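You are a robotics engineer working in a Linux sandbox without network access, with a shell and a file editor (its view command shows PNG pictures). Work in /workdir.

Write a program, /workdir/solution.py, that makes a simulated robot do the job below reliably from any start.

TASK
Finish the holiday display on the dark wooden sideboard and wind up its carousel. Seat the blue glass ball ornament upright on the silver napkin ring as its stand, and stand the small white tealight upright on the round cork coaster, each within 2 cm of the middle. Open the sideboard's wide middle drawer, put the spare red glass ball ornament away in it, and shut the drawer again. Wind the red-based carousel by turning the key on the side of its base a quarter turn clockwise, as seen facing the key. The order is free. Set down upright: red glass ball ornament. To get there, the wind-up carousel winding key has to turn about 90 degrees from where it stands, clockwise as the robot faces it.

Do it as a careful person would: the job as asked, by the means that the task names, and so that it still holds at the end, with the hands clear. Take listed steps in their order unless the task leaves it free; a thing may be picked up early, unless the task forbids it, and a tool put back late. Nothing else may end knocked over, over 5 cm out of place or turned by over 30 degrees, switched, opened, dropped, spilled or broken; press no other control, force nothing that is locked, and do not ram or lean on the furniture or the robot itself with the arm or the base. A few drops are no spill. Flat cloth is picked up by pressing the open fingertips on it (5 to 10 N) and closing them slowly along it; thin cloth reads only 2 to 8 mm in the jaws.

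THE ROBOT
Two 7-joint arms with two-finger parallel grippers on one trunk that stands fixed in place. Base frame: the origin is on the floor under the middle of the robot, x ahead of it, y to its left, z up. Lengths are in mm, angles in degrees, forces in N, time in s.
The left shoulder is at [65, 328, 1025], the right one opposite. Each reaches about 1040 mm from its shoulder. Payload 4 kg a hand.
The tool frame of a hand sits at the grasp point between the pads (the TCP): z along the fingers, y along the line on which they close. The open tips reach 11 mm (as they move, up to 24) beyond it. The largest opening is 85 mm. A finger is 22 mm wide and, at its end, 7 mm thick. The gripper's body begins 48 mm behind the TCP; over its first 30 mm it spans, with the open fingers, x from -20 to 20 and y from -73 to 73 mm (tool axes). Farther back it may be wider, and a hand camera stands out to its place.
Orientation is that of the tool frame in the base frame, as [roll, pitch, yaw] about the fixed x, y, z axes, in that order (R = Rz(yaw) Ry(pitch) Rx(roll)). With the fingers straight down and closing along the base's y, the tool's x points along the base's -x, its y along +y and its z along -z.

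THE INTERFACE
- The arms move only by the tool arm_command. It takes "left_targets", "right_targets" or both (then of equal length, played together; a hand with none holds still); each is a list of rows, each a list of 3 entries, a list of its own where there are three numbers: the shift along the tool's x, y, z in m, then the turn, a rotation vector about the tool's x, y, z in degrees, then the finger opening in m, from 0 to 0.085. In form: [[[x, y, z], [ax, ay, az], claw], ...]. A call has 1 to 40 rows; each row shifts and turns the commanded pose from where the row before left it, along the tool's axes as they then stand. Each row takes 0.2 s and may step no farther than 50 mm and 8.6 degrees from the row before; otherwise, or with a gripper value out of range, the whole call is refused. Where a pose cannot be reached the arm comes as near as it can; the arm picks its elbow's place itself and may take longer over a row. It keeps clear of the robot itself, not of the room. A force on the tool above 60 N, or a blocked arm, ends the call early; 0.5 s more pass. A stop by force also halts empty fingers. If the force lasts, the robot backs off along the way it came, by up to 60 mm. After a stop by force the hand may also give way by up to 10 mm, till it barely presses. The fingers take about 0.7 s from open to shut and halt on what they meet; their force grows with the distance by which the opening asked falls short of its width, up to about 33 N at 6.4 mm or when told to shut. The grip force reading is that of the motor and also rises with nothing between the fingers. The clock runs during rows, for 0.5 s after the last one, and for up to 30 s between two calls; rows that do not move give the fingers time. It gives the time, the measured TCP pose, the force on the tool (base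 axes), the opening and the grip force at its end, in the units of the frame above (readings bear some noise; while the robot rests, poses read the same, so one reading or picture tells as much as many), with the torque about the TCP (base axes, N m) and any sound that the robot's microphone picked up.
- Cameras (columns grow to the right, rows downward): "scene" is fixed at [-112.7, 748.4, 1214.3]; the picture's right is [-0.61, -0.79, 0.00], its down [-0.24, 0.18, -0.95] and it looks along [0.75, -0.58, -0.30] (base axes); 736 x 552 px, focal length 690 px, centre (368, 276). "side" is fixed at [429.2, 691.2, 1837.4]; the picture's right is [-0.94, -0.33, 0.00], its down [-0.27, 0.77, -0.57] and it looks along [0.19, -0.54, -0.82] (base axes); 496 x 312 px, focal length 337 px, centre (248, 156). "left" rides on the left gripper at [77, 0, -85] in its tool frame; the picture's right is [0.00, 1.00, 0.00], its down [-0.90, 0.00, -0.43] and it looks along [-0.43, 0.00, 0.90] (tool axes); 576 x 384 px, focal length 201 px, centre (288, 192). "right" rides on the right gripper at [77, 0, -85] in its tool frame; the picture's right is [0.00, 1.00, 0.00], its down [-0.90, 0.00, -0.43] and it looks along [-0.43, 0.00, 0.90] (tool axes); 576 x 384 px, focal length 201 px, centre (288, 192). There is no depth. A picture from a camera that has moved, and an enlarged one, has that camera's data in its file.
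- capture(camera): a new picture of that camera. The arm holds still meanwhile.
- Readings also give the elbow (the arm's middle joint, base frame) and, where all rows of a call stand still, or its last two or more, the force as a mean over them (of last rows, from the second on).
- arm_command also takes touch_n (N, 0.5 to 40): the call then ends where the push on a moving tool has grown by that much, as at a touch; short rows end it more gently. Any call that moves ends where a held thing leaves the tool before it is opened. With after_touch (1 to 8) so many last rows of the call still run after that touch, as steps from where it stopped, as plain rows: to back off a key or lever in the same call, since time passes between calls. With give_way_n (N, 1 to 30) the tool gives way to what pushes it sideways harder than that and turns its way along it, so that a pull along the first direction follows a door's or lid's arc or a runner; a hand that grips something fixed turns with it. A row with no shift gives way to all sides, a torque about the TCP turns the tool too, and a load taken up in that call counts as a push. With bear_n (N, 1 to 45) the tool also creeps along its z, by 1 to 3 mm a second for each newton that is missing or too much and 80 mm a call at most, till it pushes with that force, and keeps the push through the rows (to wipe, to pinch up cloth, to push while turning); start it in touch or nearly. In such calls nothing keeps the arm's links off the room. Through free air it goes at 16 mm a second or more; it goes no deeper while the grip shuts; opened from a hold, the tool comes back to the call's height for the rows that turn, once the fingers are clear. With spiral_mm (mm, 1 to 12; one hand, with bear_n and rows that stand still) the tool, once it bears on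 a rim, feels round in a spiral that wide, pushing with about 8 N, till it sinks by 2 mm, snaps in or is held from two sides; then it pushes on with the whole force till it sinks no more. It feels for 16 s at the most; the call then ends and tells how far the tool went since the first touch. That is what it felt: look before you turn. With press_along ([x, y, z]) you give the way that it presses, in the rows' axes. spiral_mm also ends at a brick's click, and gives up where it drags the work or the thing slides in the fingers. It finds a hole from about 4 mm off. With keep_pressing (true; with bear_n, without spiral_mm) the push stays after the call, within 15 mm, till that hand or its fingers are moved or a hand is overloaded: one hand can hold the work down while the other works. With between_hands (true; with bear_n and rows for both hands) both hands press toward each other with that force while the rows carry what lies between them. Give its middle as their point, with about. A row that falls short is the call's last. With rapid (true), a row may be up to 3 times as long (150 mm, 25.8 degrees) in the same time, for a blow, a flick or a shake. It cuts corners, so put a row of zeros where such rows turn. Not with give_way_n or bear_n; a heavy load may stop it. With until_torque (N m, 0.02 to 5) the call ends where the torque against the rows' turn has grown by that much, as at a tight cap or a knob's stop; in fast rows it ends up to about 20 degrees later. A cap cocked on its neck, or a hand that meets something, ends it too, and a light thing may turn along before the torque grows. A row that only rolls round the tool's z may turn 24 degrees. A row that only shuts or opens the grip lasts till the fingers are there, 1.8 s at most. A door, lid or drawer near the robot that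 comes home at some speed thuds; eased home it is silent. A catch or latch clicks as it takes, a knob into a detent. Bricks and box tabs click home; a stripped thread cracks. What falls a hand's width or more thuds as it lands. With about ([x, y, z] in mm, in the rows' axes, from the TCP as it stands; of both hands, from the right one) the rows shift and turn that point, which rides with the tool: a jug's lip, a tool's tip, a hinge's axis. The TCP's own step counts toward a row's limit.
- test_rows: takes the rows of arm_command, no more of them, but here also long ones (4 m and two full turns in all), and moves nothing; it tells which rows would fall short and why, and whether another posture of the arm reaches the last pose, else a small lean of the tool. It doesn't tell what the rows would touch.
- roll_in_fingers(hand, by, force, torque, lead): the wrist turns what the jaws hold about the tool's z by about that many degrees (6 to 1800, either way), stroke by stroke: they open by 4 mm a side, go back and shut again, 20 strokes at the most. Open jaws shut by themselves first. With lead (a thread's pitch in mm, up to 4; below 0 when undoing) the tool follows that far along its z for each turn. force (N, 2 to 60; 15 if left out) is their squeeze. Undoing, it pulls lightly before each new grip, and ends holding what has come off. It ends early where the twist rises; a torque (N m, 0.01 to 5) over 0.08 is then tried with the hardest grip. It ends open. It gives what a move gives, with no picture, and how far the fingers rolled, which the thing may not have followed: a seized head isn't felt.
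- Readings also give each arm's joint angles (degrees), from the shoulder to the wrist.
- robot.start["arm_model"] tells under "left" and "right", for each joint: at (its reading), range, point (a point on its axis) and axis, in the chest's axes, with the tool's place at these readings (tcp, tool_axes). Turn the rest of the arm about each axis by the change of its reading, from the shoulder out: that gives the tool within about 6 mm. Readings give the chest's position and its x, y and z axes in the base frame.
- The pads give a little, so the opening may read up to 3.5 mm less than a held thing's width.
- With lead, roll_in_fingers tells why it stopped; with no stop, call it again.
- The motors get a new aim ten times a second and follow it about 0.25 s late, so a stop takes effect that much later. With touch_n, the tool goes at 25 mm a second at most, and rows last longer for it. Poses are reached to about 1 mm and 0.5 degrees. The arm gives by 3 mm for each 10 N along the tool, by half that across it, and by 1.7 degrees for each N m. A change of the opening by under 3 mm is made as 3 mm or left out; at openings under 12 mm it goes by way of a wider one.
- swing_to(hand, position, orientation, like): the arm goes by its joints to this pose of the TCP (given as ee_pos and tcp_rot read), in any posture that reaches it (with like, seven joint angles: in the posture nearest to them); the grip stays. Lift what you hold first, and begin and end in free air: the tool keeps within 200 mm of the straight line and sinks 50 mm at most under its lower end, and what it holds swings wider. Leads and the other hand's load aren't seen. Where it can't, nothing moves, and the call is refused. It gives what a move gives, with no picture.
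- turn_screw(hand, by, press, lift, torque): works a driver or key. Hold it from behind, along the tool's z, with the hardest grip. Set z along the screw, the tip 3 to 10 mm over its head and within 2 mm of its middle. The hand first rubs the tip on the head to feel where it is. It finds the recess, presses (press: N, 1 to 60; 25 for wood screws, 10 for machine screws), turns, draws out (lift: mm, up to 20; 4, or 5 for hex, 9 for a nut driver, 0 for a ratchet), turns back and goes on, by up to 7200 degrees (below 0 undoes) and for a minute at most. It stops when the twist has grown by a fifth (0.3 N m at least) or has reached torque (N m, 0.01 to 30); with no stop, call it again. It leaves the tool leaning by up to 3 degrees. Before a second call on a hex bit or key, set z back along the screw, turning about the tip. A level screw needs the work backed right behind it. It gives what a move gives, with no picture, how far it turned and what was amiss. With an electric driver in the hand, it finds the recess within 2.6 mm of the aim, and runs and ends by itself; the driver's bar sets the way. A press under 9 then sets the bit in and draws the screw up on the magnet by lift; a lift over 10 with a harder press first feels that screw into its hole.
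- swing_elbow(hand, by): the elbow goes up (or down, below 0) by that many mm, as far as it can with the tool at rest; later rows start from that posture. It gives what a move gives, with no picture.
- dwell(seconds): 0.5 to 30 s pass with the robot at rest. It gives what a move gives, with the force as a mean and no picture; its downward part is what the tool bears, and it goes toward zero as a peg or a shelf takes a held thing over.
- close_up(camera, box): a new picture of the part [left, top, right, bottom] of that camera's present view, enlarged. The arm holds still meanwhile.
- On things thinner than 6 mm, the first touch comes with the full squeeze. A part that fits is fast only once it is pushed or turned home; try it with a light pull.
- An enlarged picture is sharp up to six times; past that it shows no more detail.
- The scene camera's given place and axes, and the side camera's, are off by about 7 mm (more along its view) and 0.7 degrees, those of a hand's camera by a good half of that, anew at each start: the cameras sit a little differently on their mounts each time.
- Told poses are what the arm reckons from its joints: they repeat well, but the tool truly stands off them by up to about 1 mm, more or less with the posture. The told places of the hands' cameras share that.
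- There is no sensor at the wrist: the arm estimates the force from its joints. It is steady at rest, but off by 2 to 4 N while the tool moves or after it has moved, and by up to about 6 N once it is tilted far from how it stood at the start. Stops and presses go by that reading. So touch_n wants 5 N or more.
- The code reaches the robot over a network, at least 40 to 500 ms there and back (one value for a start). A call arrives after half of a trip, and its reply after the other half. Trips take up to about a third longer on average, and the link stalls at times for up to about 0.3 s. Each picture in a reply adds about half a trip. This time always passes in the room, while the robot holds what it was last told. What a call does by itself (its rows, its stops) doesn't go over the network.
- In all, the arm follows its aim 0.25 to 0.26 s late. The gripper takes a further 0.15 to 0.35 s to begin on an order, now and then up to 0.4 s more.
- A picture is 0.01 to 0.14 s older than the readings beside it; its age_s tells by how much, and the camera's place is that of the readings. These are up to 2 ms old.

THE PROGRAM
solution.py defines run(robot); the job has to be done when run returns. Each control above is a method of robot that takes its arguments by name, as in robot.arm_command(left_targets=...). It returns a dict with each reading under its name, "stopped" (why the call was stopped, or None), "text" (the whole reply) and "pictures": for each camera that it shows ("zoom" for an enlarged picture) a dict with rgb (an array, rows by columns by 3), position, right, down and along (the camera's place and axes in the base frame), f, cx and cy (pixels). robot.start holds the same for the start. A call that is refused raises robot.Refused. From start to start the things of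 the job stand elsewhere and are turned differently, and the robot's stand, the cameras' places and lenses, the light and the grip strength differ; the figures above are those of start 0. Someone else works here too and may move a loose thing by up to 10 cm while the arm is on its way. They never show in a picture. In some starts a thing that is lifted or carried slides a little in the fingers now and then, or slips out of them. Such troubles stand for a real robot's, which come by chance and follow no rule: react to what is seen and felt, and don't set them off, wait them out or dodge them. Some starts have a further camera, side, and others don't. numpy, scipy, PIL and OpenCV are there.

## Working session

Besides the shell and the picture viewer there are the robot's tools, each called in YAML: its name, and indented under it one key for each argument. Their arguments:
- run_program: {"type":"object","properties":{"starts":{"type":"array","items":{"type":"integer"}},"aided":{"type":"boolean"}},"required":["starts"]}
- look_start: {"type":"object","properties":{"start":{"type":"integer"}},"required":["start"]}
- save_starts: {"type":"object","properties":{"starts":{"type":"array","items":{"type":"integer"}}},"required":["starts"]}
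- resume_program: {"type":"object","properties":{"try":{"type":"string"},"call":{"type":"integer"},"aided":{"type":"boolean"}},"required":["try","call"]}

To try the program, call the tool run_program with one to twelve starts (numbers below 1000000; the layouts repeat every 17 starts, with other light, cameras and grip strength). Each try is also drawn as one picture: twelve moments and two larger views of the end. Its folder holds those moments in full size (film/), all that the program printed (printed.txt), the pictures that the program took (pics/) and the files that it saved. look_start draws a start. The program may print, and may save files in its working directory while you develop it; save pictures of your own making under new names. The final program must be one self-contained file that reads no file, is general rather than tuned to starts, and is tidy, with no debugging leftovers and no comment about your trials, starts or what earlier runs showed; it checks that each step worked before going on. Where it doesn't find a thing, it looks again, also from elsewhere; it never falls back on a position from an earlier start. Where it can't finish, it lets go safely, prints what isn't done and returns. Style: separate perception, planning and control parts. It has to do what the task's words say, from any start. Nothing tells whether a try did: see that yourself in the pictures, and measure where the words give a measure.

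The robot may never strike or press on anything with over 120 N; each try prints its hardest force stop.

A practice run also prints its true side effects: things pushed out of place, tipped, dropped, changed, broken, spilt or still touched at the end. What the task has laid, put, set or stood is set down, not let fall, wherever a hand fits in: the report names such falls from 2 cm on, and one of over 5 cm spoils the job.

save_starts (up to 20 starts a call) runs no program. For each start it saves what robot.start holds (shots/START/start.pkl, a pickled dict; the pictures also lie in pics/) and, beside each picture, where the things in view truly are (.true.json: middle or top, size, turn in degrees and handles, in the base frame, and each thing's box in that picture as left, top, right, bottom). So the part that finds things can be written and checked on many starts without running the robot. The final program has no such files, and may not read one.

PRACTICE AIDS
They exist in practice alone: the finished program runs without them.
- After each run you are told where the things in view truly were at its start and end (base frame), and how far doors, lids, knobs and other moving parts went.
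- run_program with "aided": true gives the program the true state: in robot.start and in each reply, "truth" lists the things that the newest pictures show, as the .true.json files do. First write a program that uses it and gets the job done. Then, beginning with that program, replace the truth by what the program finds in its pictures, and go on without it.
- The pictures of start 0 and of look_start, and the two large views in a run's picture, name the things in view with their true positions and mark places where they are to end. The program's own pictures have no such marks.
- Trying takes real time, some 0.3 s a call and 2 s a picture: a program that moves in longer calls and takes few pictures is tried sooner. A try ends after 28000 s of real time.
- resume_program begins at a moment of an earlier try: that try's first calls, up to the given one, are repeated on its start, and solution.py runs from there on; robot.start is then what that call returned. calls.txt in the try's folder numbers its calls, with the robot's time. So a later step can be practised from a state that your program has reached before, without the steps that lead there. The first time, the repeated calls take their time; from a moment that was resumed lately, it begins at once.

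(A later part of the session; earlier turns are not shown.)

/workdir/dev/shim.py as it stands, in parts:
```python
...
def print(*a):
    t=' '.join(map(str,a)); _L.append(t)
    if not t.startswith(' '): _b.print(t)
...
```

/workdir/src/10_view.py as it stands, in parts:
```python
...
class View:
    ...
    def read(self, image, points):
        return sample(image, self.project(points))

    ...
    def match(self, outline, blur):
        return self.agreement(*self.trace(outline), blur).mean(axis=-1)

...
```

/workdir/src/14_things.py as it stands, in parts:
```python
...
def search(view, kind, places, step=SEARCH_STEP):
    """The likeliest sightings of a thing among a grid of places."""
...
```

run_program:
  starts: [17,19,21,22,23,24,27,29,30,31,32,33]
  aided: true

```text
start 17: the program ran to its end; ended at 295 s after 186 calls; force stops 0; side effects: none; picture: runs/012_start17/film.png
truly, at the start (base frame, mm): lowboy middle drawer middle [852.0, 375.0, 749.0], slid to 0.0 (shut 0.0, open 320.0); blue glass ornament middle [841.0, 90.0, 892.0], turned 180.0 degrees; sterling napkin ring middle [765.0, 81.0, 874.0], turned 177.0 degrees; tealight middle [771.0, 328.0, 868.0], turned 111.0 degrees; coaster middle [731.0, 190.0, 863.0], turned 180.0 degrees; red glass ornament middle [845.0, 207.0, 892.0], turned 175.0 degrees; wind-up carousel winding key middle [718.0, -133.0, 892.0], turned to 0.1 degrees (shut 0.0, open 360.0); village fir tree middle [766.0, 514.0, 905.0], turned 180.0 degrees
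truly, at the end (base frame, mm): lowboy middle drawer middle [852.0, 375.0, 749.0], slid to 0.0 (shut 0.0, open 320.0); blue glass ornament middle [766.0, 81.0, 915.0], turned -176.0 degrees; sterling napkin ring middle [766.0, 81.0, 874.0], turned 177.0 degrees; tealight middle [730.0, 189.0, 874.0], turned 109.0 degrees; coaster middle [731.0, 190.0, 863.0], turned 180.0 degrees; red glass ornament middle [833.0, 234.0, 755.0], turned 136.0 degrees; wind-up carousel winding key middle [718.0, -121.0, 879.0], turned to 87.6 degrees (shut 0.0, open 360.0)
truly, parts that move: lowboy middle drawer slides from 0 (shut) to 320 (open) mm: 0 at the start, 0 to 239.6 on the way, 0 at the end; wind-up carousel winding key turns from 0 (shut) to 360 (open) degrees: 0.1 at the start, 0.1 to 87.6 on the way, 87.6 at the end; wind-up carousel platform turns from 0 (shut) to 360 (open) degrees: -0 at the start, -0 to 213.7 on the way, 213.7 at the end; lowboy upper right drawer slides from 0 (shut) to 320 (open) mm: 0 at the start, 0 to 0 on the way, 0 at the end; lowboy lower right drawer slides from 0 (shut) to 320 (open) mm: 0 at the start, 0 to 0 on the way, 0 at the end
While trying to stand the tealight on the coaster: the tealight is no longer where it was seen.
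The job is done.

start 19: the program ran to its end; ended at 291 s after 173 calls; force stops 0; side effects: none; picture: runs/012_start19/film.png
truly, at the start (base frame, mm): lowboy middle drawer middle [902.0, 275.0, 749.0], slid to 0.0 (shut 0.0, open 320.0); blue glass ornament middle [965.0, -18.0, 892.0], turned -168.0 degrees; sterling napkin ring middle [820.0, -87.0, 874.0], turned 180.0 degrees; tealight middle [878.0, 255.0, 868.0], turned -21.0 degrees; coaster middle [804.0, 52.0, 863.0], turned 139.0 degrees; red glass ornament middle [945.0, 113.0, 892.0], turned -65.0 degrees; wind-up carousel winding key middle [768.0, -233.0, 892.0], turned to 0.1 degrees (shut 0.0, open 360.0)
truly, at the end (base frame, mm): lowboy middle drawer middle [902.0, 275.0, 749.0], slid to 0.0 (shut 0.0, open 320.0); blue glass ornament middle [822.0, -88.0, 915.0], turned -168.0 degrees; sterling napkin ring middle [822.0, -88.0, 874.0], turned 180.0 degrees; tealight middle [804.0, 52.0, 874.0], turned -30.0 degrees; coaster middle [804.0, 52.0, 863.0], turned 139.0 degrees; red glass ornament middle [880.0, 117.0, 755.0], turned -127.0 degrees; wind-up carousel winding key middle [768.0, -221.0, 879.0], turned to 86.6 degrees (shut 0.0, open 360.0)
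truly, parts that move: lowboy middle drawer slides from 0 (shut) to 320 (open) mm: 0 at the start, 0 to 239.3 on the way, 0 at the end; wind-up carousel winding key turns from 0 (shut) to 360 (open) degrees: 0.1 at the start, 0.1 to 86.6 on the way, 86.6 at the end; wind-up carousel platform turns from 0 (shut) to 360 (open) degrees: -0 at the start, -0 to 226.7 on the way, 226.7 at the end; lowboy upper right drawer slides from 0 (shut) to 320 (open) mm: 0 at the start, 0 to 0 on the way, 0 at the end; lowboy lower right drawer slides from 0 (shut) to 320 (open) mm: 0 at the start, 0 to 0 on the way, 0 at the end
The job is done.

start 21: the program ran to its end; ended at 303 s after 170 calls; force stops 0; side effects: none; picture: runs/012_start21/film.png
truly, at the start (base frame, mm): lowboy middle drawer middle [802.0, 275.0, 749.0], slid to 0.0 (shut 0.0, open 320.0); blue glass ornament middle [779.0, -72.0, 892.0], turned 167.0 degrees; sterling napkin ring middle [690.0, -81.0, 874.0], turned 178.0 degrees; tealight middle [782.0, 176.0, 868.0], turned 158.0 degrees; coaster middle [720.0, 52.0, 863.0], turned 180.0 degrees; red glass ornament middle [869.0, 34.0, 892.0], turned -66.0 degrees; wind-up carousel winding key middle [668.0, -233.0, 892.0], turned to 0.1 degrees (shut 0.0, open 360.0)
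truly, at the end (base frame, mm): lowboy middle drawer middle [802.0, 275.0, 749.0], slid to 0.0 (shut 0.0, open 320.0); blue glass ornament middle [691.0, -81.0, 915.0], turned 177.0 degrees; sterling napkin ring middle [691.0, -81.0, 874.0], turned 178.0 degrees; tealight middle [720.0, 53.0, 874.0], turned 148.0 degrees; coaster middle [720.0, 52.0, 863.0], turned -180.0 degrees; red glass ornament middle [778.0, 136.0, 755.0], turned -126.0 degrees; wind-up carousel winding key middle [668.0, -220.0, 879.0], turned to 89.2 degrees (shut 0.0, open 360.0)
truly, parts that move: lowboy middle drawer slides from 0 (shut) to 320 (open) mm: 0 at the start, 0 to 235.9 on the way, 0 at the end; wind-up carousel winding key turns from 0 (shut) to 360 (open) degrees: 0.1 at the start, 0.1 to 89.2 on the way, 89.2 at the end; wind-up carousel platform turns from 0 (shut) to 360 (open) degrees: -0 at the start, -0 to 238.2 on the way, 238.2 at the end; lowboy upper right drawer slides from 0 (shut) to 320 (open) mm: 0 at the start, 0 to 0 on the way, 0 at the end; lowboy lower right drawer slides from 0 (shut) to 320 (open) mm: 0 at the start, 0 to 0 on the way, 0 at the end
The job is done.

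start 22: the program ran to its end; ended at 335 s after 168 calls; force stops 0; side effects: none; picture: runs/012_start22/film.png
truly, at the start (base frame, mm): lowboy middle drawer middle [852.0, 275.0, 749.0], slid to 0.0 (shut 0.0, open 320.0); blue glass ornament middle [919.0, 55.0, 892.0], turned 33.0 degrees; sterling napkin ring middle [762.0, -9.0, 874.0], turned 103.0 degrees; tealight middle [751.0, 420.0, 868.0], turned -107.0 degrees; coaster middle [771.0, 104.0, 863.0], turned -45.0 degrees; red glass ornament middle [856.0, 329.0, 892.0], turned 88.0 degrees; wind-up carousel winding key middle [718.0, -233.0, 892.0], turned to 0.1 degrees (shut 0.0, open 360.0)
truly, at the end (base frame, mm): lowboy middle drawer middle [852.0, 275.0, 749.0], slid to 0.0 (shut 0.0, open 320.0); blue glass ornament middle [764.0, -8.0, 915.0], turned 53.0 degrees; sterling napkin ring middle [764.0, -8.0, 874.0], turned 103.0 degrees; tealight middle [770.0, 104.0, 874.0], turned -108.0 degrees; coaster middle [771.0, 104.0, 863.0], turned -45.0 degrees; red glass ornament middle [833.0, 416.0, 755.0], turned 118.0 degrees; wind-up carousel winding key middle [718.0, -220.0, 879.0], turned to 88.5 degrees (shut 0.0, open 360.0)
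truly, parts that move: lowboy middle drawer slides from 0 (shut) to 320 (open) mm: 0 at the start, 0 to 239.6 on the way, 0 at the end; wind-up carousel winding key turns from 0 (shut) to 360 (open) degrees: 0.1 at the start, 0.1 to 88.5 on the way, 88.5 at the end; wind-up carousel platform turns from 0 (shut) to 360 (open) degrees: -0 at the start, -0 to 212.8 on the way, 212.8 at the end; lowboy upper right drawer slides from 0 (shut) to 320 (open) mm: 0 at the start, 0 to 0 on the way, 0 at the end; lowboy lower right drawer slides from 0 (shut) to 320 (open) mm: 0 at the start, 0 to 0 on the way, 0 at the end; lowboy upper left drawer slides from 0 (shut) to 320 (open) mm: 0 at the start, 0 to 0 on the way, 0 at the end; lowboy lower left drawer slides from 0 (shut) to 320 (open) mm: 0 at the start, 0 to 0 on the way, 0 at the end
The job is done.

start 23: the program ran to its end; ended at 333 s after 172 calls; force stops 0; side effects: none; picture: runs/012_start23/film.png
truly, at the start (base frame, mm): lowboy middle drawer middle [802.0, 325.0, 749.0], slid to 0.0 (shut 0.0, open 320.0); blue glass ornament middle [845.0, 70.0, 892.0], turned 65.0 degrees; sterling napkin ring middle [732.0, 0.0, 874.0], turned -180.0 degrees; tealight middle [741.0, 219.0, 868.0], turned 59.0 degrees; coaster middle [687.0, 113.0, 863.0], turned -90.0 degrees; red glass ornament middle [847.0, 305.0, 892.0], turned -9.0 degrees; wind-up carousel winding key middle [668.0, -183.0, 892.0], turned to 0.1 degrees (shut 0.0, open 360.0); wind-up carousel platform middle [770.0, -170.0, 997.0], turned to -0.0 degrees (shut 0.0, open 360.0); wind-up carousel middle [770.0, -170.0, 887.0], turned -90.0 degrees
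truly, at the end (base frame, mm): lowboy middle drawer middle [802.0, 325.0, 749.0], slid to 0.0 (shut 0.0, open 320.0); blue glass ornament middle [733.0, -1.0, 915.0], turned 54.0 degrees; sterling napkin ring middle [733.0, -1.0, 874.0], turned -179.0 degrees; tealight middle [687.0, 113.0, 874.0], turned 38.0 degrees; coaster middle [687.0, 113.0, 863.0], turned -90.0 degrees; red glass ornament middle [779.0, 183.0, 755.0], turned -59.0 degrees; wind-up carousel winding key middle [669.0, -168.0, 879.0], turned to 86.1 degrees (shut 0.0, open 360.0)
truly, parts that move: lowboy middle drawer slides from 0 (shut) to 320 (open) mm: 0 at the start, 0 to 237.1 on the way, 0 at the end; wind-up carousel winding key turns from 0 (shut) to 360 (open) degrees: 0.1 at the start, 0.1 to 86.1 on the way, 86.1 at the end; wind-up carousel platform turns from 0 (shut) to 360 (open) degrees: -0 at the start, -0 to 215.4 on the way, 215.4 at the end; lowboy upper right drawer slides from 0 (shut) to 320 (open) mm: 0 at the start, 0 to 0 on the way, 0 at the end; lowboy lower right drawer slides from 0 (shut) to 320 (open) mm: 0 at the start, 0 to 0 on the way, 0 at the end
The job is done.

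start 24: the program ran to its end; ended at 311 s after 171 calls; force stops 0; side effects: none; picture: runs/012_start24/film.png
truly, at the start (base frame, mm): lowboy middle drawer middle [902.0, 275.0, 749.0], slid to 0.0 (shut 0.0, open 320.0); blue glass ornament middle [885.0, -30.0, 892.0], turned -142.0 degrees; sterling napkin ring middle [802.0, -66.0, 874.0], turned -15.0 degrees; tealight middle [887.0, 142.0, 868.0], turned 91.0 degrees; coaster middle [795.0, 90.0, 863.0], turned 180.0 degrees; red glass ornament middle [844.0, 327.0, 892.0], turned -122.0 degrees; wind-up carousel winding key middle [768.0, -233.0, 892.0], turned to 0.1 degrees (shut 0.0, open 360.0)
truly, at the end (base frame, mm): lowboy middle drawer middle [902.0, 275.0, 749.0], slid to 0.0 (shut 0.0, open 320.0); blue glass ornament middle [802.0, -66.0, 915.0], turned -143.0 degrees; sterling napkin ring middle [802.0, -66.0, 874.0], turned -15.0 degrees; tealight middle [794.0, 90.0, 874.0], turned 104.0 degrees; coaster middle [795.0, 90.0, 863.0], turned 180.0 degrees; red glass ornament middle [883.0, 435.0, 755.0], turned -103.0 degrees; wind-up carousel winding key middle [768.0, -219.0, 879.0], turned to 87.1 degrees (shut 0.0, open 360.0)
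truly, parts that move: lowboy middle drawer slides from 0 (shut) to 320 (open) mm: 0 at the start, 0 to 239.3 on the way, 0 at the end; wind-up carousel winding key turns from 0 (shut) to 360 (open) degrees: 0.1 at the start, 0.1 to 87.1 on the way, 87.1 at the end; lowboy upper right drawer slides from 0 (shut) to 320 (open) mm: 0 at the start, 0 to 0 on the way, 0 at the end; wind-up carousel platform turns from 0 (shut) to 360 (open) degrees: -0 at the start, -0 to 194.3 on the way, 194.3 at the end; lowboy lower right drawer slides from 0 (shut) to 320 (open) mm: 0 at the start, 0 to 0 on the way, 0 at the end; lowboy upper left drawer slides from 0 (shut) to 320 (open) mm: 0 at the start, 0 to 0 on the way, 0 at the end
The job is done.

start 27: the program ran to its end; ended at 271 s after 172 calls; force stops 0; side effects: none; picture: runs/012_start27/film.png
truly, at the start (base frame, mm): lowboy middle drawer middle [852.0, 375.0, 749.0], slid to 0.0 (shut 0.0, open 320.0); blue glass ornament middle [906.0, 123.0, 892.0], turned 123.0 degrees; sterling napkin ring middle [776.0, 66.0, 874.0], turned -173.0 degrees; tealight middle [805.0, 354.0, 868.0], turned -1.0 degrees; coaster middle [757.0, 210.0, 863.0], turned -74.0 degrees; red glass ornament middle [735.0, 377.0, 892.0], turned 178.0 degrees; wind-up carousel winding key middle [718.0, -133.0, 892.0], turned to 0.1 degrees (shut 0.0, open 360.0)
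truly, at the end (base frame, mm): lowboy middle drawer middle [852.0, 375.0, 749.0], slid to 0.0 (shut 0.0, open 320.0); blue glass ornament middle [776.0, 65.0, 915.0], turned 123.0 degrees; sterling napkin ring middle [776.0, 66.0, 874.0], turned -173.0 degrees; tealight middle [757.0, 210.0, 874.0], turned 0.0 degrees; coaster middle [757.0, 210.0, 863.0], turned -74.0 degrees; red glass ornament middle [818.0, 235.0, 755.0], turned 137.0 degrees; wind-up carousel winding key middle [718.0, -119.0, 879.0], turned to 84.7 degrees (shut 0.0, open 360.0)
truly, parts that move: lowboy middle drawer slides from 0 (shut) to 320 (open) mm: 0 at the start, 0 to 239.5 on the way, 0 at the end; wind-up carousel winding key turns from 0 (shut) to 360 (open) degrees: 0.1 at the start, 0.1 to 84.7 on the way, 84.7 at the end; wind-up carousel platform turns from 0 (shut) to 360 (open) degrees: -0 at the start, -0 to 227.6 on the way, 227.6 at the end; lowboy upper right drawer slides from 0 (shut) to 320 (open) mm: 0 at the start, 0 to 0 on the way, 0 at the end; lowboy lower right drawer slides from 0 (shut) to 320 (open) mm: 0 at the start, 0 to 0 on the way, 0 at the end
The job is done.

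start 29: the program ran to its end; ended at 356 s after 218 calls; force stops 0; side effects: none; picture: runs/012_start29/film.png
truly, at the start (base frame, mm): lowboy middle drawer middle [852.0, 275.0, 749.0], slid to 0.0 (shut 0.0, open 320.0); blue glass ornament middle [856.0, -35.0, 892.0], turned -159.0 degrees; sterling napkin ring middle [759.0, -56.0, 874.0], turned 61.0 degrees; tealight middle [837.0, 115.0, 868.0], turned 100.0 degrees; coaster middle [738.0, 90.0, 863.0], turned 180.0 degrees; red glass ornament middle [851.0, 235.0, 892.0], turned -45.0 degrees; wind-up carousel winding key middle [718.0, -233.0, 892.0], turned to 0.1 degrees (shut 0.0, open 360.0)
truly, at the end (base frame, mm): lowboy middle drawer middle [852.0, 275.0, 749.0], slid to 0.0 (shut 0.0, open 320.0); blue glass ornament middle [760.0, -56.0, 915.0], turned -169.0 degrees; sterling napkin ring middle [760.0, -56.0, 874.0], turned 61.0 degrees; tealight middle [738.0, 90.0, 874.0], turned 90.0 degrees; coaster middle [738.0, 90.0, 863.0], turned -180.0 degrees; red glass ornament middle [817.0, 133.0, 755.0], turned -110.0 degrees; wind-up carousel winding key middle [718.0, -217.0, 879.0], turned to 86.3 degrees (shut 0.0, open 360.0)
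truly, parts that move: lowboy middle drawer slides from 0 (shut) to 320 (open) mm: 0 at the start, 0 to 240 on the way, 0 at the end; wind-up carousel winding key turns from 0 (shut) to 360 (open) degrees: 0.1 at the start, 0.1 to 86.3 on the way, 86.3 at the end; lowboy upper right drawer slides from 0 (shut) to 320 (open) mm: 0 at the start, 0 to 0 on the way, 0 at the end; wind-up carousel platform turns from 0 (shut) to 360 (open) degrees: -0 at the start, -0 to 227.5 on the way, 227.5 at the end; lowboy lower right drawer slides from 0 (shut) to 320 (open) mm: 0 at the start, 0 to 0 on the way, 0 at the end
While trying to put the red ornament into the drawer: the red ornament is no longer where it was seen.
The job is done.

start 30: the program ran to its end; ended at 306 s after 172 calls; force stops 0; side effects: none; picture: runs/012_start30/film.png
truly, at the start (base frame, mm): lowboy middle drawer middle [802.0, 325.0, 749.0], slid to 0.0 (shut 0.0, open 320.0); blue glass ornament middle [853.0, 246.0, 892.0], turned 115.0 degrees; sterling napkin ring middle [859.0, 40.0, 874.0], turned -171.0 degrees; tealight middle [694.0, 237.0, 868.0], turned 51.0 degrees; coaster middle [730.0, 128.0, 863.0], turned -20.0 degrees; red glass ornament middle [808.0, 345.0, 892.0], turned 20.0 degrees; wind-up carousel winding key middle [668.0, -183.0, 892.0], turned to 0.1 degrees (shut 0.0, open 360.0); wind-up carousel platform middle [770.0, -170.0, 997.0], turned to -0.0 degrees (shut 0.0, open 360.0)
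truly, at the end (base frame, mm): lowboy middle drawer middle [802.0, 325.0, 749.0], slid to 0.0 (shut 0.0, open 320.0); blue glass ornament middle [860.0, 39.0, 915.0], turned 105.0 degrees; sterling napkin ring middle [860.0, 39.0, 874.0], turned -171.0 degrees; tealight middle [730.0, 128.0, 874.0], turned 41.0 degrees; coaster middle [730.0, 128.0, 863.0], turned -20.0 degrees; red glass ornament middle [780.0, 464.0, 755.0], turned 90.0 degrees; wind-up carousel winding key middle [668.0, -171.0, 879.0], turned to 85.6 degrees (shut 0.0, open 360.0)
truly, parts that move: lowboy middle drawer slides from 0 (shut) to 320 (open) mm: 0 at the start, 0 to 236.6 on the way, 0 at the end; wind-up carousel winding key turns from 0 (shut) to 360 (open) degrees: 0.1 at the start, 0.1 to 85.6 on the way, 85.6 at the end; wind-up carousel platform turns from 0 (shut) to 360 (open) degrees: -0 at the start, -0 to 216.8 on the way, 216.8 at the end; lowboy upper right drawer slides from 0 (shut) to 320 (open) mm: 0 at the start, 0 to 0 on the way, 0 at the end; lowboy lower right drawer slides from 0 (shut) to 320 (open) mm: 0 at the start, 0 to 0 on the way, 0 at the end; lowboy upper left drawer slides from 0 (shut) to 320 (open) mm: 0 at the start, 0 to 0 on the way, 0 at the end; lowboy lower left drawer slides from 0 (shut) to 320 (open) mm: 0 at the start, 0 to 0 on the way, 0 at the end
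The job is done.

start 31: the program ran to its end; ended at 353 s after 173 calls; force stops 0; side effects: none; picture: runs/012_start31/film.png
truly, at the start (base frame, mm): lowboy middle drawer middle [802.0, 325.0, 749.0], slid to 0.0 (shut 0.0, open 320.0); blue glass ornament middle [838.0, 110.0, 892.0], turned 64.0 degrees; sterling napkin ring middle [847.0, 19.0, 874.0], turned 100.0 degrees; tealight middle [682.0, 211.0, 868.0], turned -42.0 degrees; coaster middle [720.0, 87.0, 863.0], turned 67.0 degrees; red glass ornament middle [790.0, 329.0, 892.0], turned -2.0 degrees; wind-up carousel winding key middle [668.0, -183.0, 892.0], turned to 0.1 degrees (shut 0.0, open 360.0); wind-up carousel platform middle [770.0, -170.0, 997.0], turned to -0.0 degrees (shut 0.0, open 360.0); wind-up carousel middle [770.0, -170.0, 887.0], turned -90.0 degrees
truly, at the end (base frame, mm): lowboy middle drawer middle [802.0, 325.0, 749.0], slid to 0.0 (shut 0.0, open 320.0); blue glass ornament middle [847.0, 19.0, 915.0], turned 84.0 degrees; sterling napkin ring middle [847.0, 19.0, 874.0], turned 100.0 degrees; tealight middle [720.0, 87.0, 874.0], turned -62.0 degrees; coaster middle [720.0, 87.0, 863.0], turned 67.0 degrees; red glass ornament middle [764.0, 465.0, 755.0], turned 51.0 degrees; wind-up carousel winding key middle [668.0, -171.0, 879.0], turned to 88.1 degrees (shut 0.0, open 360.0)
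truly, parts that move: lowboy middle drawer slides from 0 (shut) to 320 (open) mm: 0 at the start, 0 to 236.6 on the way, 0 at the end; wind-up carousel winding key turns from 0 (shut) to 360 (open) degrees: 0.1 at the start, 0.1 to 88.1 on the way, 88.1 at the end; wind-up carousel platform turns from 0 (shut) to 360 (open) degrees: -0 at the start, -0 to 230.4 on the way, 230.4 at the end; lowboy upper right drawer slides from 0 (shut) to 320 (open) mm: 0 at the start, 0 to 0 on the way, 0 at the end; lowboy lower right drawer slides from 0 (shut) to 320 (open) mm: 0 at the start, 0 to 0 on the way, 0 at the end; lowboy upper left drawer slides from 0 (shut) to 320 (open) mm: 0 at the start, 0 to 0 on the way, 0 at the end
The job is done.

start 32: the program ran to its end; ended at 291 s after 172 calls; force stops 0; side effects: none; picture: runs/012_start32/film.png
truly, at the start (base frame, mm): lowboy middle drawer middle [852.0, 275.0, 749.0], slid to 0.0 (shut 0.0, open 320.0); blue glass ornament middle [914.0, -5.0, 892.0], turned -111.0 degrees; sterling napkin ring middle [770.0, -74.0, 874.0], turned 180.0 degrees; tealight middle [817.0, 209.0, 868.0], turned 168.0 degrees; coaster middle [745.0, 57.0, 863.0], turned 117.0 degrees; red glass ornament middle [897.0, 165.0, 892.0], turned 69.0 degrees; wind-up carousel winding key middle [718.0, -233.0, 892.0], turned to 0.1 degrees (shut 0.0, open 360.0)
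truly, at the end (base frame, mm): lowboy middle drawer middle [852.0, 275.0, 749.0], slid to 0.0 (shut 0.0, open 320.0); blue glass ornament middle [771.0, -74.0, 915.0], turned -91.0 degrees; sterling napkin ring middle [771.0, -74.0, 874.0], turned 180.0 degrees; tealight middle [745.0, 56.0, 874.0], turned 168.0 degrees; coaster middle [745.0, 57.0, 863.0], turned 117.0 degrees; red glass ornament middle [833.0, 131.0, 755.0], turned 8.0 degrees; wind-up carousel winding key middle [718.0, -219.0, 879.0], turned to 86.3 degrees (shut 0.0, open 360.0)
truly, parts that move: lowboy middle drawer slides from 0 (shut) to 320 (open) mm: 0 at the start, 0 to 238.9 on the way, 0 at the end; wind-up carousel winding key turns from 0 (shut) to 360 (open) degrees: 0.1 at the start, 0.1 to 86.3 on the way, 86.3 at the end; lowboy upper right drawer slides from 0 (shut) to 320 (open) mm: 0 at the start, 0 to 0 on the way, 0 at the end; wind-up carousel platform turns from 0 (shut) to 360 (open) degrees: -0 at the start, -0 to 218.8 on the way, 218.8 at the end; lowboy lower right drawer slides from 0 (shut) to 320 (open) mm: 0 at the start, 0 to 0 on the way, 0 at the end
The job is done.

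start 33: the program ran to its end; ended at 293 s after 167 calls; force stops 0; side effects: none; picture: runs/012_start33/film.png
truly, at the start (base frame, mm): lowboy middle drawer middle [852.0, 275.0, 749.0], slid to 0.0 (shut 0.0, open 320.0); blue glass ornament middle [858.0, 7.0, 892.0], turned 128.0 degrees; sterling napkin ring middle [734.0, -29.0, 874.0], turned -119.0 degrees; tealight middle [763.0, 289.0, 868.0], turned 160.0 degrees; coaster middle [748.0, 145.0, 863.0], turned 80.0 degrees; red glass ornament middle [896.0, 178.0, 892.0], turned 45.0 degrees; wind-up carousel winding key middle [718.0, -233.0, 892.0], turned to 0.1 degrees (shut 0.0, open 360.0); wind-up carousel platform middle [820.0, -220.0, 997.0], turned to -0.0 degrees (shut 0.0, open 360.0); wind-up carousel middle [820.0, -220.0, 887.0], turned -90.0 degrees
truly, at the end (base frame, mm): lowboy middle drawer middle [852.0, 275.0, 749.0], slid to 0.0 (shut 0.0, open 320.0); blue glass ornament middle [734.0, -29.0, 915.0], turned 148.0 degrees; sterling napkin ring middle [734.0, -29.0, 874.0], turned -119.0 degrees; tealight middle [746.0, 145.0, 874.0], turned 150.0 degrees; coaster middle [748.0, 145.0, 863.0], turned 80.0 degrees; red glass ornament middle [832.0, 134.0, 755.0], turned -4.0 degrees; wind-up carousel winding key middle [718.0, -220.0, 879.0], turned to 86.5 degrees (shut 0.0, open 360.0)
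truly, parts that move: lowboy middle drawer slides from 0 (shut) to 320 (open) mm: 0 at the start, 0 to 240 on the way, 0 at the end; wind-up carousel winding key turns from 0 (shut) to 360 (open) degrees: 0.1 at the start, 0.1 to 86.5 on the way, 86.5 at the end; wind-up carousel platform turns from 0 (shut) to 360 (open) degrees: -0 at the start, -0 to 210 on the way, 210 at the end; lowboy upper right drawer slides from 0 (shut) to 320 (open) mm: 0 at the start, 0 to 0 on the way, 0 at the end; lowboy lower right drawer slides from 0 (shut) to 320 (open) mm: 0 at the start, 0 to 0 on the way, 0 at the end
The job is done.
```

```bash
cd /workdir && cat > dev/sumlog.py <<'P'
import sys,re,glob
for d in sorted(glob.glob(f'runs/{sys.argv[1]}_*'),key=lambda d:int(d.split('start')[1])):
    L=open(d+'/log.txt').read().split('\n'); out=[]
    for name in('red ornament','blue ornament','tealight'):
        seq=[]
        for i,l in enumerate(L):
            if 'sight '+name in l:
                m=re.search(r'tilt ([\d.]+)',l); c=re.match(r'\s+cap (\d+)',L[i+1]); s=float(re.search(r' s(-?[\d.]+)',l).group(1))
                seq.append((f"{float(m.group(1)):.0f}" if m else '')+(f"/{c.group(1)}" if c else '')+(f'(s{s})' if s<0.5 else '') or '.')
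        out.append(name[:3]+' '+' '.join(seq))
    print(d[5:],' | '.join(out))
P
python3 dev/sumlog.py 012
```

```text
012_start17 red 0/3 0(s0.16) 0(s0.17) 0(s0.12) 0/3 0/1 0/3 0/3 0/4 0/1 0/2 | blu 0/2 0/4 0/3 0/3 0/3 0/1 0/1 0/2 0/2 9/11 1/1 1/2 1/2 | tea 0 0 0 0 0(s0.15) 0(s0.08) 0 0 0 0 0 1 0 0 0 0
012_start19 red 0/1 0(s0.2) 0(s0.22) 0(s0.07) 0/1 0/1 0/1 0/1 0/2 1/3 0/1 | blu 0/4 0/3 0/3 0/3 0/2 0/2 0/2 0/5 0/4 0/1 0/2 0/2 | tea 0 0 0 0 0 0 0 0 0 0 0 0
012_start21 red 0/2 0(s0.14) 0(s0.18) 0/2 0/1 0/2 0/0 0/1 1/3 0/1 | blu 0/1 0/1 0/0 0/1 0/3 0/2 0/1 0/2 4/3 5/4 5/3 5/3 | tea 0 0 0 0 0 0 0 0 0 0 0 0
012_start22 red 0/2 0(s0.16) 0(s0.13) 0(s0.08) 0/1 0/2 0/1 0/2 0/3 1/1 0/1 | blu 0/1 0/3 0/2 0/1 0/2 0/2 0/3 0/2 1/1 2/3 2/2 2/2 | tea 0 0 0 0 0 0 0 1 0 0 0 0
012_start23 red 0/2 0(s0.18) 0(s0.17) 0(s0.08) 0/3 0/2 0/2 0/3 0/4 1/2 0/2 | blu 0/4 0/6 0/0 0/4 0/3 0/2 0/2 0/3 1/2 1/0 1/1 1/1 | tea 0 0 0 0 0 0 0 0 0 0 0 0
012_start24 red 0/2 0(s0.17) 0(s0.15) 0(s0.09) 0/0 0/1 0/2 0/1 0/2 1/2 0/1 | blu 0/3 0/3 0/3 0/3 0/3 0/3 0/3 0/1 1/2 1/1 1/1 1/1 | tea 0 0 0 0 0 0 0 1 0 0 0 0
012_start27 red 0/1 0(s0.16) 0(s0.18) 0/3 0/1 0/1 0/1 0/2 1/2 0/2 | blu 0/2 0/2 0/2 0/2 0/2 0/2 0/1 0/1 1/2 2/4 2/3 2/3 | tea 0 0 0 0 0 0 0 1 0 0 0 0
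012_start29 red 0/4 0(s0.17) 0(s0.18) 0(s0.07) 0/1 37(s0.03) 37(s0.16) 37(s0.19) 37(s0.09) 37(s0.06) 37/38 37/37 37/39 37/37 37/39 5/6 0/1 0/2 0/1 0/2 0/1 1/2 0/2 | blu 0/3 0/2 0/3 0/3 0/2 0/2 0/1 0/1 0/3 1/2 0/2 0/1 0/3 | tea 0 0 0 0 0 0 0 0 0 0 0 0 0
012_start30 red 0/2 0(s0.14) 0(s0.16) 0(s0.06) 0/1 0/3 0/2 0/2 0/4 0/2 0/1 | blu 0/2 0/2 0/1 0/2 0/4 0/3 0/4 0/1 0/1 2/3 2/2 2/2 | tea 0 0 0 0 0 0 0 0 0 0 0 0
012_start31 red 0/3 0(s0.17) 0(s0.17) 0(s0.07) 0/2 0/3 0/3 0/3 0/2 5/6 0/2 | blu 0/5 0/5 0/1 0/5 0/2 0/3 0/3 0/3 1/2 1/2 1/3 1/3 | tea 0 0 0 0 0 0 0 0 0 0 0 0
012_start32 red 0/2 0(s0.16) 0(s0.16) 0(s0.07) 0/2 0/3 0/2 0/2 0/2 1/1 0/0 | blu 0/3 0/4 0/3 0/3 0/2 0/3 0/2 0/2 1/1 1/2 1/1 1/2 | tea 0 0 0 0 0 0 0 0 0 0 0 0
012_start33 red 0/3 0(s0.18) 0(s0.18) 0(s0.04) 0/2 0/2 0/1 0/1 0/2 1/3 0/1 | blu 0/3 0/1 0/2 0/2 0/4 0/3 0/4 0/2 0/1 0/2 0/1 0/1 | tea 0 0 0 0 0 0 0 0 0 0 0 0
```

```bash
cd /workdir && cut -c1-175 runs/012_start29/log.txt | sed -n '/bare/,$p' | sed 's/ q\[[^]]*\]//' | head -150
```

```text
   #19 bare 40
   #20 sight red ornament [604.1 341.7 752.5] s0.17 err[-246.9  106.7] tilt 0 foot 860.0
   #21 sight red ornament [596.1 211.1 752.5] s0.18 err[-254.9  -23.9] tilt 0 foot 860.0
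   #22 sight red ornament [670.8 207.3 752.5] s0.07 err[-180.2  -27.7] tilt 0 foot 860.0
  122 r swing dq 6 p[ 634.   126.1 1085.2] F[-2.7 -0.2 -0.9] g85.3/0.0  
   #23 sight red ornament [850.4 234.  889.5] s0.71 err[-0.6 -1. ] tilt 0 foot 860.0
     cap 1
   #24 sight blue ornament [854.7 -33.8 889.5] s0.69 err[-1.3  1.2] tilt 0 foot 860.0
     cap 2
   #25 sight coaster [738.   90.1 866. ] s0.77 err[-0.   0.1] tilt 0 foot 860.0
   #26 sight napkin ring [759.3 -55.5 888. ] s0.59 err[0.3 0.5] tilt 0 foot 860.0
   #27 sight tealight [837.9 114.5 875. ] s0.67 err[ 0.9 -0.5] tilt 0 foot 860.0
 PLAN transfers [('l', 4.3), ('l', 4.3), ('l', 4.4), ('l', 4.4)] [ 54.2 -45.5 -70.7] [ 12.3 -69.6 -70.7]
  129 r swing dq 1 p[ 692.2  -54.9 1455.6] F[-1.9  0.2 -0.5] g85.3/0.0  
  134 r swing dq 0 p[ 400.1 -380.4 1250.5] F[-2.3  0.6  0.2] g85.3/0.2  
  137 l swing dq 2 p[850.4 233.9 967.6] F[ 2.4 -1.  -0.7] g85.3/0.1  
  138 l arm_c rows 1  p[850.5 234.  967.8] F[ 2.4 -1.  -0.6] g76.8/0.0  
   #28 sight red ornament [857.9 237.7 889.5] s0.03 err[-20.1 -59.3] tilt 37 foot 842.0
  140 l arm_c rows 2  p[850.3 234.  988. ] F[ 1.8  0.8 -0.3] g77.2/0.0  
While trying to put the red ornament into the drawer: the red ornament is no longer where it was seen.
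  144 l swing dq 2 p[ 478.9  299.2 1021.8] F[ 1.9 -1.5 -0.9] g77.2/0.1  
  145 l arm_c rows 1  p[ 479.1  299.1 1021.8] F[ 1.8 -1.5 -0.9] g85.3/0.0  
   #29 bare 40
   #30 sight red ornament [605.4 345.  752.5] s0.16 err[-272.6   48. ] tilt 37 foot 842.0
   #31 sight red ornament [597.2 210.9 752.5] s0.19 err[-280.8  -86.1] tilt 37 foot 842.0
   #32 sight red ornament [679.  207.2 752.5] s0.09 err[-199.   -89.8] tilt 37 foot 842.0
  150 l swing dq 1 p[ 650.   189.9 1109.7] F[ 3.  -1.3 -2.4] g85.3/0.0  
   #33 sight red ornament [857.7 240.  889.5] s0.06 err[-20.3 -57. ] tilt 37 foot 842.0
   #34 sight blue ornament [854.4 -34.1 889.5] s0.70 err[-1.6  0.9] tilt 0 foot 860.0
     cap 3
   #35 sight coaster [737.4  89.9 866. ] s0.77 err[-0.6 -0.1] tilt 0 foot 860.0
   #36 sight napkin ring [758.7 -56.4 888. ] s0.61 err[-0.3 -0.4] tilt 0 foot 860.0
   #37 sight tealight [837.5 113.9 875. ] s0.59 err[ 0.5 -1.1] tilt 0 foot 860.0
   #40 sight red ornament [877.8 298.7 889.5] s0.74 err[-0.2  1.7] tilt 37 foot 842.0
     cap 38
 PLAN rightings [('l', 13.2), ('l', 14.6), ('l', 16.3), ('l', 17.4)] [ 60.4  72.  -34.2] [ 49.7  28.7 -81.9]
  159 l swing dq 0 p[878.1 299.  968.3] F[ 0.8  1.2 -3.5] g85.3/0.0  
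  161 l arm_c rows 1  p[878.  298.8 968. ] F[ 0.8  1.3 -3.5] g76.8/0.0  
   #41 sight red ornament [878.4 297.9 889.5] s0.76 err[0.4 0.9] tilt 37 foot 842.0
     cap 37
  162 l arm_c rows 3 {'touch_n': 8} p[878.5 297.7 955.8] F[ 2.   1.5 -2.7] g77.2/0.0  
   #42 sight red ornament [878.6 298.2 889.5] s0.75 err[0.6 1.2] tilt 37 foot 842.0
     cap 39
  165 l arm_c rows 7 {'touch_n': 8} p[878.2 298.1 922.3] F[ 1.8 -1.  -2.1] g76.8/0.1  
   #43 sight red ornament [878.9 298.1 889.5] s0.78 err[0.9 1.1] tilt 37 foot 842.0
     cap 37
  167 l arm_c rows 7 {'touch_n': 8} p[878.4 298.1 887.4] F[ 1.8 -0.3 -1.9] g76.8/0.1  
   #44 sight red ornament [878.6 297.6 889.5] s0.82 err[0.6 0.6] tilt 37 foot 842.0
     cap 39
  170 l arm_c rows 1  p[878.3 298.1 887.6] F[ 1.8 -0.3 -2.1] g59.2/6.3  
  171 l arm_c rows 1  p[878.3 298.1 887.6] F[ 1.8 -0.5 -2. ] g59.2/14.8  
  177 l arm_c rows 27  p[747.3 258.6 905. ] F[ 0.6 -1.4 -3.3] g59.2/14.1  
   #45 sight red ornament [748.2 258.8 905.5] s0.73 err[-0.8 -0.2] tilt 5 foot 875.0
     cap 6
  178 l arm_c rows 2  p[747.  258.8 904.5] F[ 1.4 -2.1 -2.6] g59.2/14.7  
  182 l arm_c rows 16 {'touch_n': 5} p[746.8 258.9 888.1] F[ 1.9 -1.4 -1.4] g59.2/14.1 stopped in row 16 (left hand): the force on the tool chan
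  184 l arm_c rows 4 {'touch_n': 5} p[746.8 258.8 888.1] F[ 1.9 -2.1 -2.1] g59.2/14.8 stopped in row 4 (left hand): the force on the tool change
  185 l arm_c rows 1  p[746.9 258.8 888. ] F[ 2.3 -2.  -2.6] g76.8/0.0  
  187 l arm_c rows 6  p[746.8 260.2 979.2] F[ 2.6 -0.9 -2.7] g76.8/0.1  
   #46 sight red ornament [747.  258.2 889.5] s0.82 err[-1.  -0.8] tilt 0 foot 860.0
     cap 1
 PLAN transfers [('l', 2.9), ('l', 2.9), ('l', 2.9), ('l', 2.9)] [ 49.2 -41.3 -76.6] [  0.  -64.3 -76.6]
  194 l swing dq 4 p[747.2 258.4 967.9] F[ 2.2 -0.5 -0.4] g76.8/0.0  
   #47 sight red ornament [747.2 259.6 889.5] s0.80 err[-0.8  0.6] tilt 0 foot 860.0
     cap 2
  196 l arm_c rows 3 {'touch_n': 8} p[746.8 259.2 956.1] F[ 4.6 -2.6 -1.8] g76.8/0.0  
   #48 sight red ornament [748.2 259.3 889.5] s0.87 err[0.2 0.3] tilt 0 foot 860.0
     cap 1
  199 l arm_c rows 7 {'touch_n': 8} p[748.8 259.1 922.7] F[ 1.6 -1.7 -1.3] g76.8/0.2  
   #49 sight red ornament [747.2 259.2 889.5] s0.83 err[-0.8  0.2] tilt 0 foot 860.0
     cap 2
  201 l arm_c rows 7 {'touch_n': 8} p[747.  259.5 887.3] F[ 1.1 -2.3 -0.1] g76.8/0.0  
   #50 sight red ornament [747.8 259.5 889.5] s0.78 err[-0.2  0.5] tilt 0 foot 860.0
     cap 1
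  203 l arm_c rows 1  p[747.1 259.4 887.8] F[ 1.1 -2.3  0. ] g59.5/6.0  
  205 l arm_c rows 1  p[747.  259.1 888.2] F[ 1.1 -2.4 -0.1] g59.5/13.4  
  211 l arm_c rows 27  p[577.5 133.  766.3] F[ 1.3 -1.3  0.2] g59.5/13.2  
   #51 sight red ornament [577.7 132.5 768.5] s0.79 err[0.7 0.5] tilt 1 foot 738.0
     cap 2
  212 l arm_c rows 1  p[578.4 134.1 767.1] F[ 2.1 -0.9 -0.2] g59.5/13.0  
  216 l arm_c rows 16 {'touch_n': 5} p[577.8 133.9 751. ] F[ 2.2 -0.2 -0.6] g59.5/13.0 stopped in row 16 (left hand): the force on the tool chan
  218 l arm_c rows 4 {'touch_n': 5} p[577.8 134.  751. ] F[ 2.7  0.  -1. ] g59.5/12.6 stopped in row 4 (left hand): the force on the tool change
  219 l arm_c rows 1  p[577.8 134.  751. ] F[ 2.9 -0.4 -1.7] g77.2/0.0  
  223 l arm_c rows 15  p[577.4 133.6 979.6] F[ 1.1 -1.9 -0.7] g77.2/0.1  
   #52 sight red ornament [577.9 134.  752.5] s0.89 err[0.9 1. ] tilt 0 foot 723.0
     cap 2
 PLAN pulls [('r', 1.6), ('r', 1.7), ('l', 1.7), ('r', 1.8)] [ 95.1  17.4 -25.5] [ 95.1  17.4 -25.5]
  228 l swing dq 1 p[ 400.   460.3 1250.1] F[ 3.4 -2.9 -2.5] g77.2/0.0  
  230 l arm_c rows 1  p[ 400.1  460.1 1250. ] F[ 3.4 -2.8 -2.5] g85.3/0.1  
  233 r swing dq 1 p[ 555.6 -225.  1076.7] F[-1.2 -2.   0.6] g85.3/0.0  
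  237 r swing dq 1 p[394.7 263.1 907.5] F[-2.1 -1.5  0.2] g85.3/0.0  
  238 r arm_c rows 1  p[394.6 263.1 907.3] F[-2.  -1.6  0.1] g22.1/0.1  
  240 r arm_c rows 7  p[395.4 262.8 766.8] F[-3.1 -0.7  0. ] g22.1/0.0  
  244 r arm_c rows 12 {'touch_n': 6} p[428.7 269.  758.2] F[-3.1 -0.3 -0.7] g22.1/0.0  
  245 r arm_c rows 1  p[428.9 268.8 758.7] F[-2.  -1.5  1.1] g6.5/22.3  
  254 r arm_c rows 40 {'touch_n': 30, 'give_way_n': 10} p[625.9 268.5 758.5] F[-5.5 -5.8  2.2] g6.5/21.7  
  256 r arm_c rows 6 {'touch_n': 30, 'give_way_n': 10} p[656.3 268.8 758.3] F[-3.9 -5.5  0.4] g6.5/21.9  
  259 r arm_c rows 13 {'touch_n': 12, 'give_way_n': 10} p[668.9 268.9 758.3] F[-9.8 -9.5  2.3] g6.5/22.1  
  260 r arm_c rows 1  p[668.8 268.8 758. ] F[-1.7 -1.8 -1.4] g22.1/0.0  
  264 r arm_c rows 12  p[535.3 264.8 908.2] F[-1.5 -3.1 -1.5] g22.1/0.1  
  267 r swing dq 1 p[544.9 273.8 779.1] F[-2.6 -0.8 -1. ] g22.1/0.0  
  269 r arm_c rows 1  p[544.9 273.6 779.6] F[-1.9 -0.8 -0.8] g84.7/0.0  
   #53 pull [684.1 274.1 755. ] s0.78 ([[685.0, 275.0, 754.0]], 0.0)
  272 r swing dq 0 p[ 603.2  189.8 1058.6] F[-1.6 -0.5 -0.3] g84.7/0.0  
   #54 sight blue ornament [854.7 -33.6 889.5] s0.64 err[-1.3  1.4] tilt 0 foot 860.0
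     cap 3
   #55 sight coaster [738.2  90.3 866. ] s0.72 err[0.2 0.3] tilt 0 foot 860.0
   #56 sight napkin ring [759.7 -55.4 888. ] s0.59 err[0.7 0.6] tilt 0 foot 860.0
   #57 sight tealight [839.6 114.3 875. ] s0.66 err[ 2.6 -0.7] tilt 0 foot 860.0
 PLAN transfers [('r', 1.2), ('r', 1.8), ('r', 1.8), ('r', 1.9)] [ 72.   26.2 -64.3] [ 75.4  13.3 -64.3]
  276 r swing dq 1 p[830.2 110.9 963.9] F[-1.8 -0.4 -2.1] g84.7/0.0  
  278 r arm_c rows 1  p[829.9 111.3 964.4] F[-1.5 -1.1 -1.5] g55.8/0.0  
   #58 sight tealight [837.5 114.  875. ] s0.66 err[ 0.5 -1. ] tilt 0 foot 860.0
  282 r arm_c rows 13 {'touch_n': 8} p[828.1 110.6 901.5] F[-2.  -0.5  0.7] g55.8/0.1  
   #59 sight tealight [837.4 114.  875. ] s0.61 err[ 0.4 -1. ] tilt 0 foot 860.0
  283 r arm_c rows 2 {'touch_n': 8} p[828.2 110.2 892.9] F[-1.  -0.3  0. ] g55.8/0.1  
   #60 sight tealight [837.3 113.9 875. ] s0.62 err[ 0.3 -1.1] tilt 0 foot 860.0
  284 r arm_c rows 2 {'touch_n': 8} p[828.1 110.9 885.6] F[-0.8 -0.8 -0.4] g55.8/0.1  
   #61 sight tealight [835.8 113.5 875. ] s0.61 err[-1.2 -1.5] tilt 0 foot 860.0
  286 r arm_c rows 1  p[828.2 110.8 885.9] F[-0.8 -0.7 -0.3] g37.7/7.6  
  290 r arm_c rows 14  p[686.4  52.2 906.7] F[-1.7  0.  -0.7] g37.7/8.6  
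   #62 sight coaster [738.1  89.  866. ] s0.71 err[ 0.1 -1. ] tilt 0 foot 860.0
  292 r arm_c rows 6  p[727.9  87.8 906.2] F[-2.2 -0.6  1.3] g37.7/8.4  
   #63 sight tealight [737.4  89.8 897. ] s0.79 err[ 0.4 -0.2] tilt 0 foot 880.0
  293 r arm_c rows 1  p[728.9  87.6 906.9] F[-0.6 -1.   0.4] g37.7/8.3  
  297 r arm_c rows 20 {'touch_n': 5} p[729.4  87.1 891.8] F[-1.2  0.1  1.6] g37.7/8.4 stopped in row 15 (right hand): the force on the tool chan
  299 r arm_c rows 9 {'touch_n': 5} p[729.3  87.1 891.7] F[0.4 0.  0.8] g37.7/9.0 stopped in row 6 (right hand): the force on the tool changed b
  300 r arm_c rows 1  p[729.1  87.1 891.3] F[0.1 0.  0.2] g54.7/0.1  
  302 r arm_c rows 5  p[729.1  87.3 965. ] F[-1.8  0.  -0.6] g54.7/0.2  
   #64 sight tealight [739.   89.5 881. ] s0.81 err[ 1.  -0.5] tilt 0 foot 866.0
  305 r swing dq 0 p[ 633.5  125.9 1085.5] F[ 0.2 -0.3 -0.9] g54.7/0.0  
  306 r arm_c rows 1  p[ 633.7  125.8 1085.2] F[ 0.  -0.3 -1.1] g84.7/0.0  
   #65 sight blue ornament [855.  -33.9 889.5] s0.68 err[-1.   1.1] tilt 0 foot 860.0
     cap 2
   #66 sight coaster [738.3  90.1 866. ] s0.78 err[0.3 0.1] tilt 0 foot 860.0
   #67 sight napkin ring [759.3 -55.6 888. ] s0.58 err[0.3 0.4] tilt 0 foot 860.0
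   #68 sight tealight [739.7  89.6 881. ] s0.81 err[ 1.7 -0.4] tilt 0 foot 866.0
 PLAN transfers [('r', 1.0), ('r', 1.2), ('r', 1.3), ('r', 1.3)] [ 63.3  11.2 -76.6] [ 64.3   0.  -76.6]
  311 r swing dq 1 p[854.6 -34.9 967.9] F[-1.6 -0.4  1.1] g84.7/0.0  
  312 r arm_c rows 1  p[855.4 -34.1 967.8] F[-1.5 -0.4  0.8] g76.8/0.1  
   #69 sight blue ornament [856.3 -35.9 889.5] s0.82 err[ 0.3 -0.9] tilt 0 foot 860.0
     cap 2
  314 r arm_c rows 3 {'touch_n': 8} p[855.9 -35.6 956. ] F[-1.5  0.2  1.5] g76.8/0.1  
   #70 sight blue ornament [856.5 -35.7 889.5] s0.82 err[ 0.5 -0.7] tilt 0 foot 860.0
     cap 1
  316 r arm_c rows 7 {'touch_n': 8} p[855.7 -35.4 921.1] F[-0.8 -2.3  1.1] g76.8/0.1  
   #71 sight blue ornament [856.4 -35.9 889.5] s0.81 err[ 0.4 -0.9] tilt 0 foot 860.0
     cap 1
  318 r arm_c rows 7 {'touch_n': 8} p[856.6 -36.3 888.4] F[-0.1 -1.2  0.7] g76.8/0.0  
   #72 sight blue ornament [856.7 -36.2 889.5] s0.79 err[ 0.7 -1.2] tilt 0 foot 860.0
```

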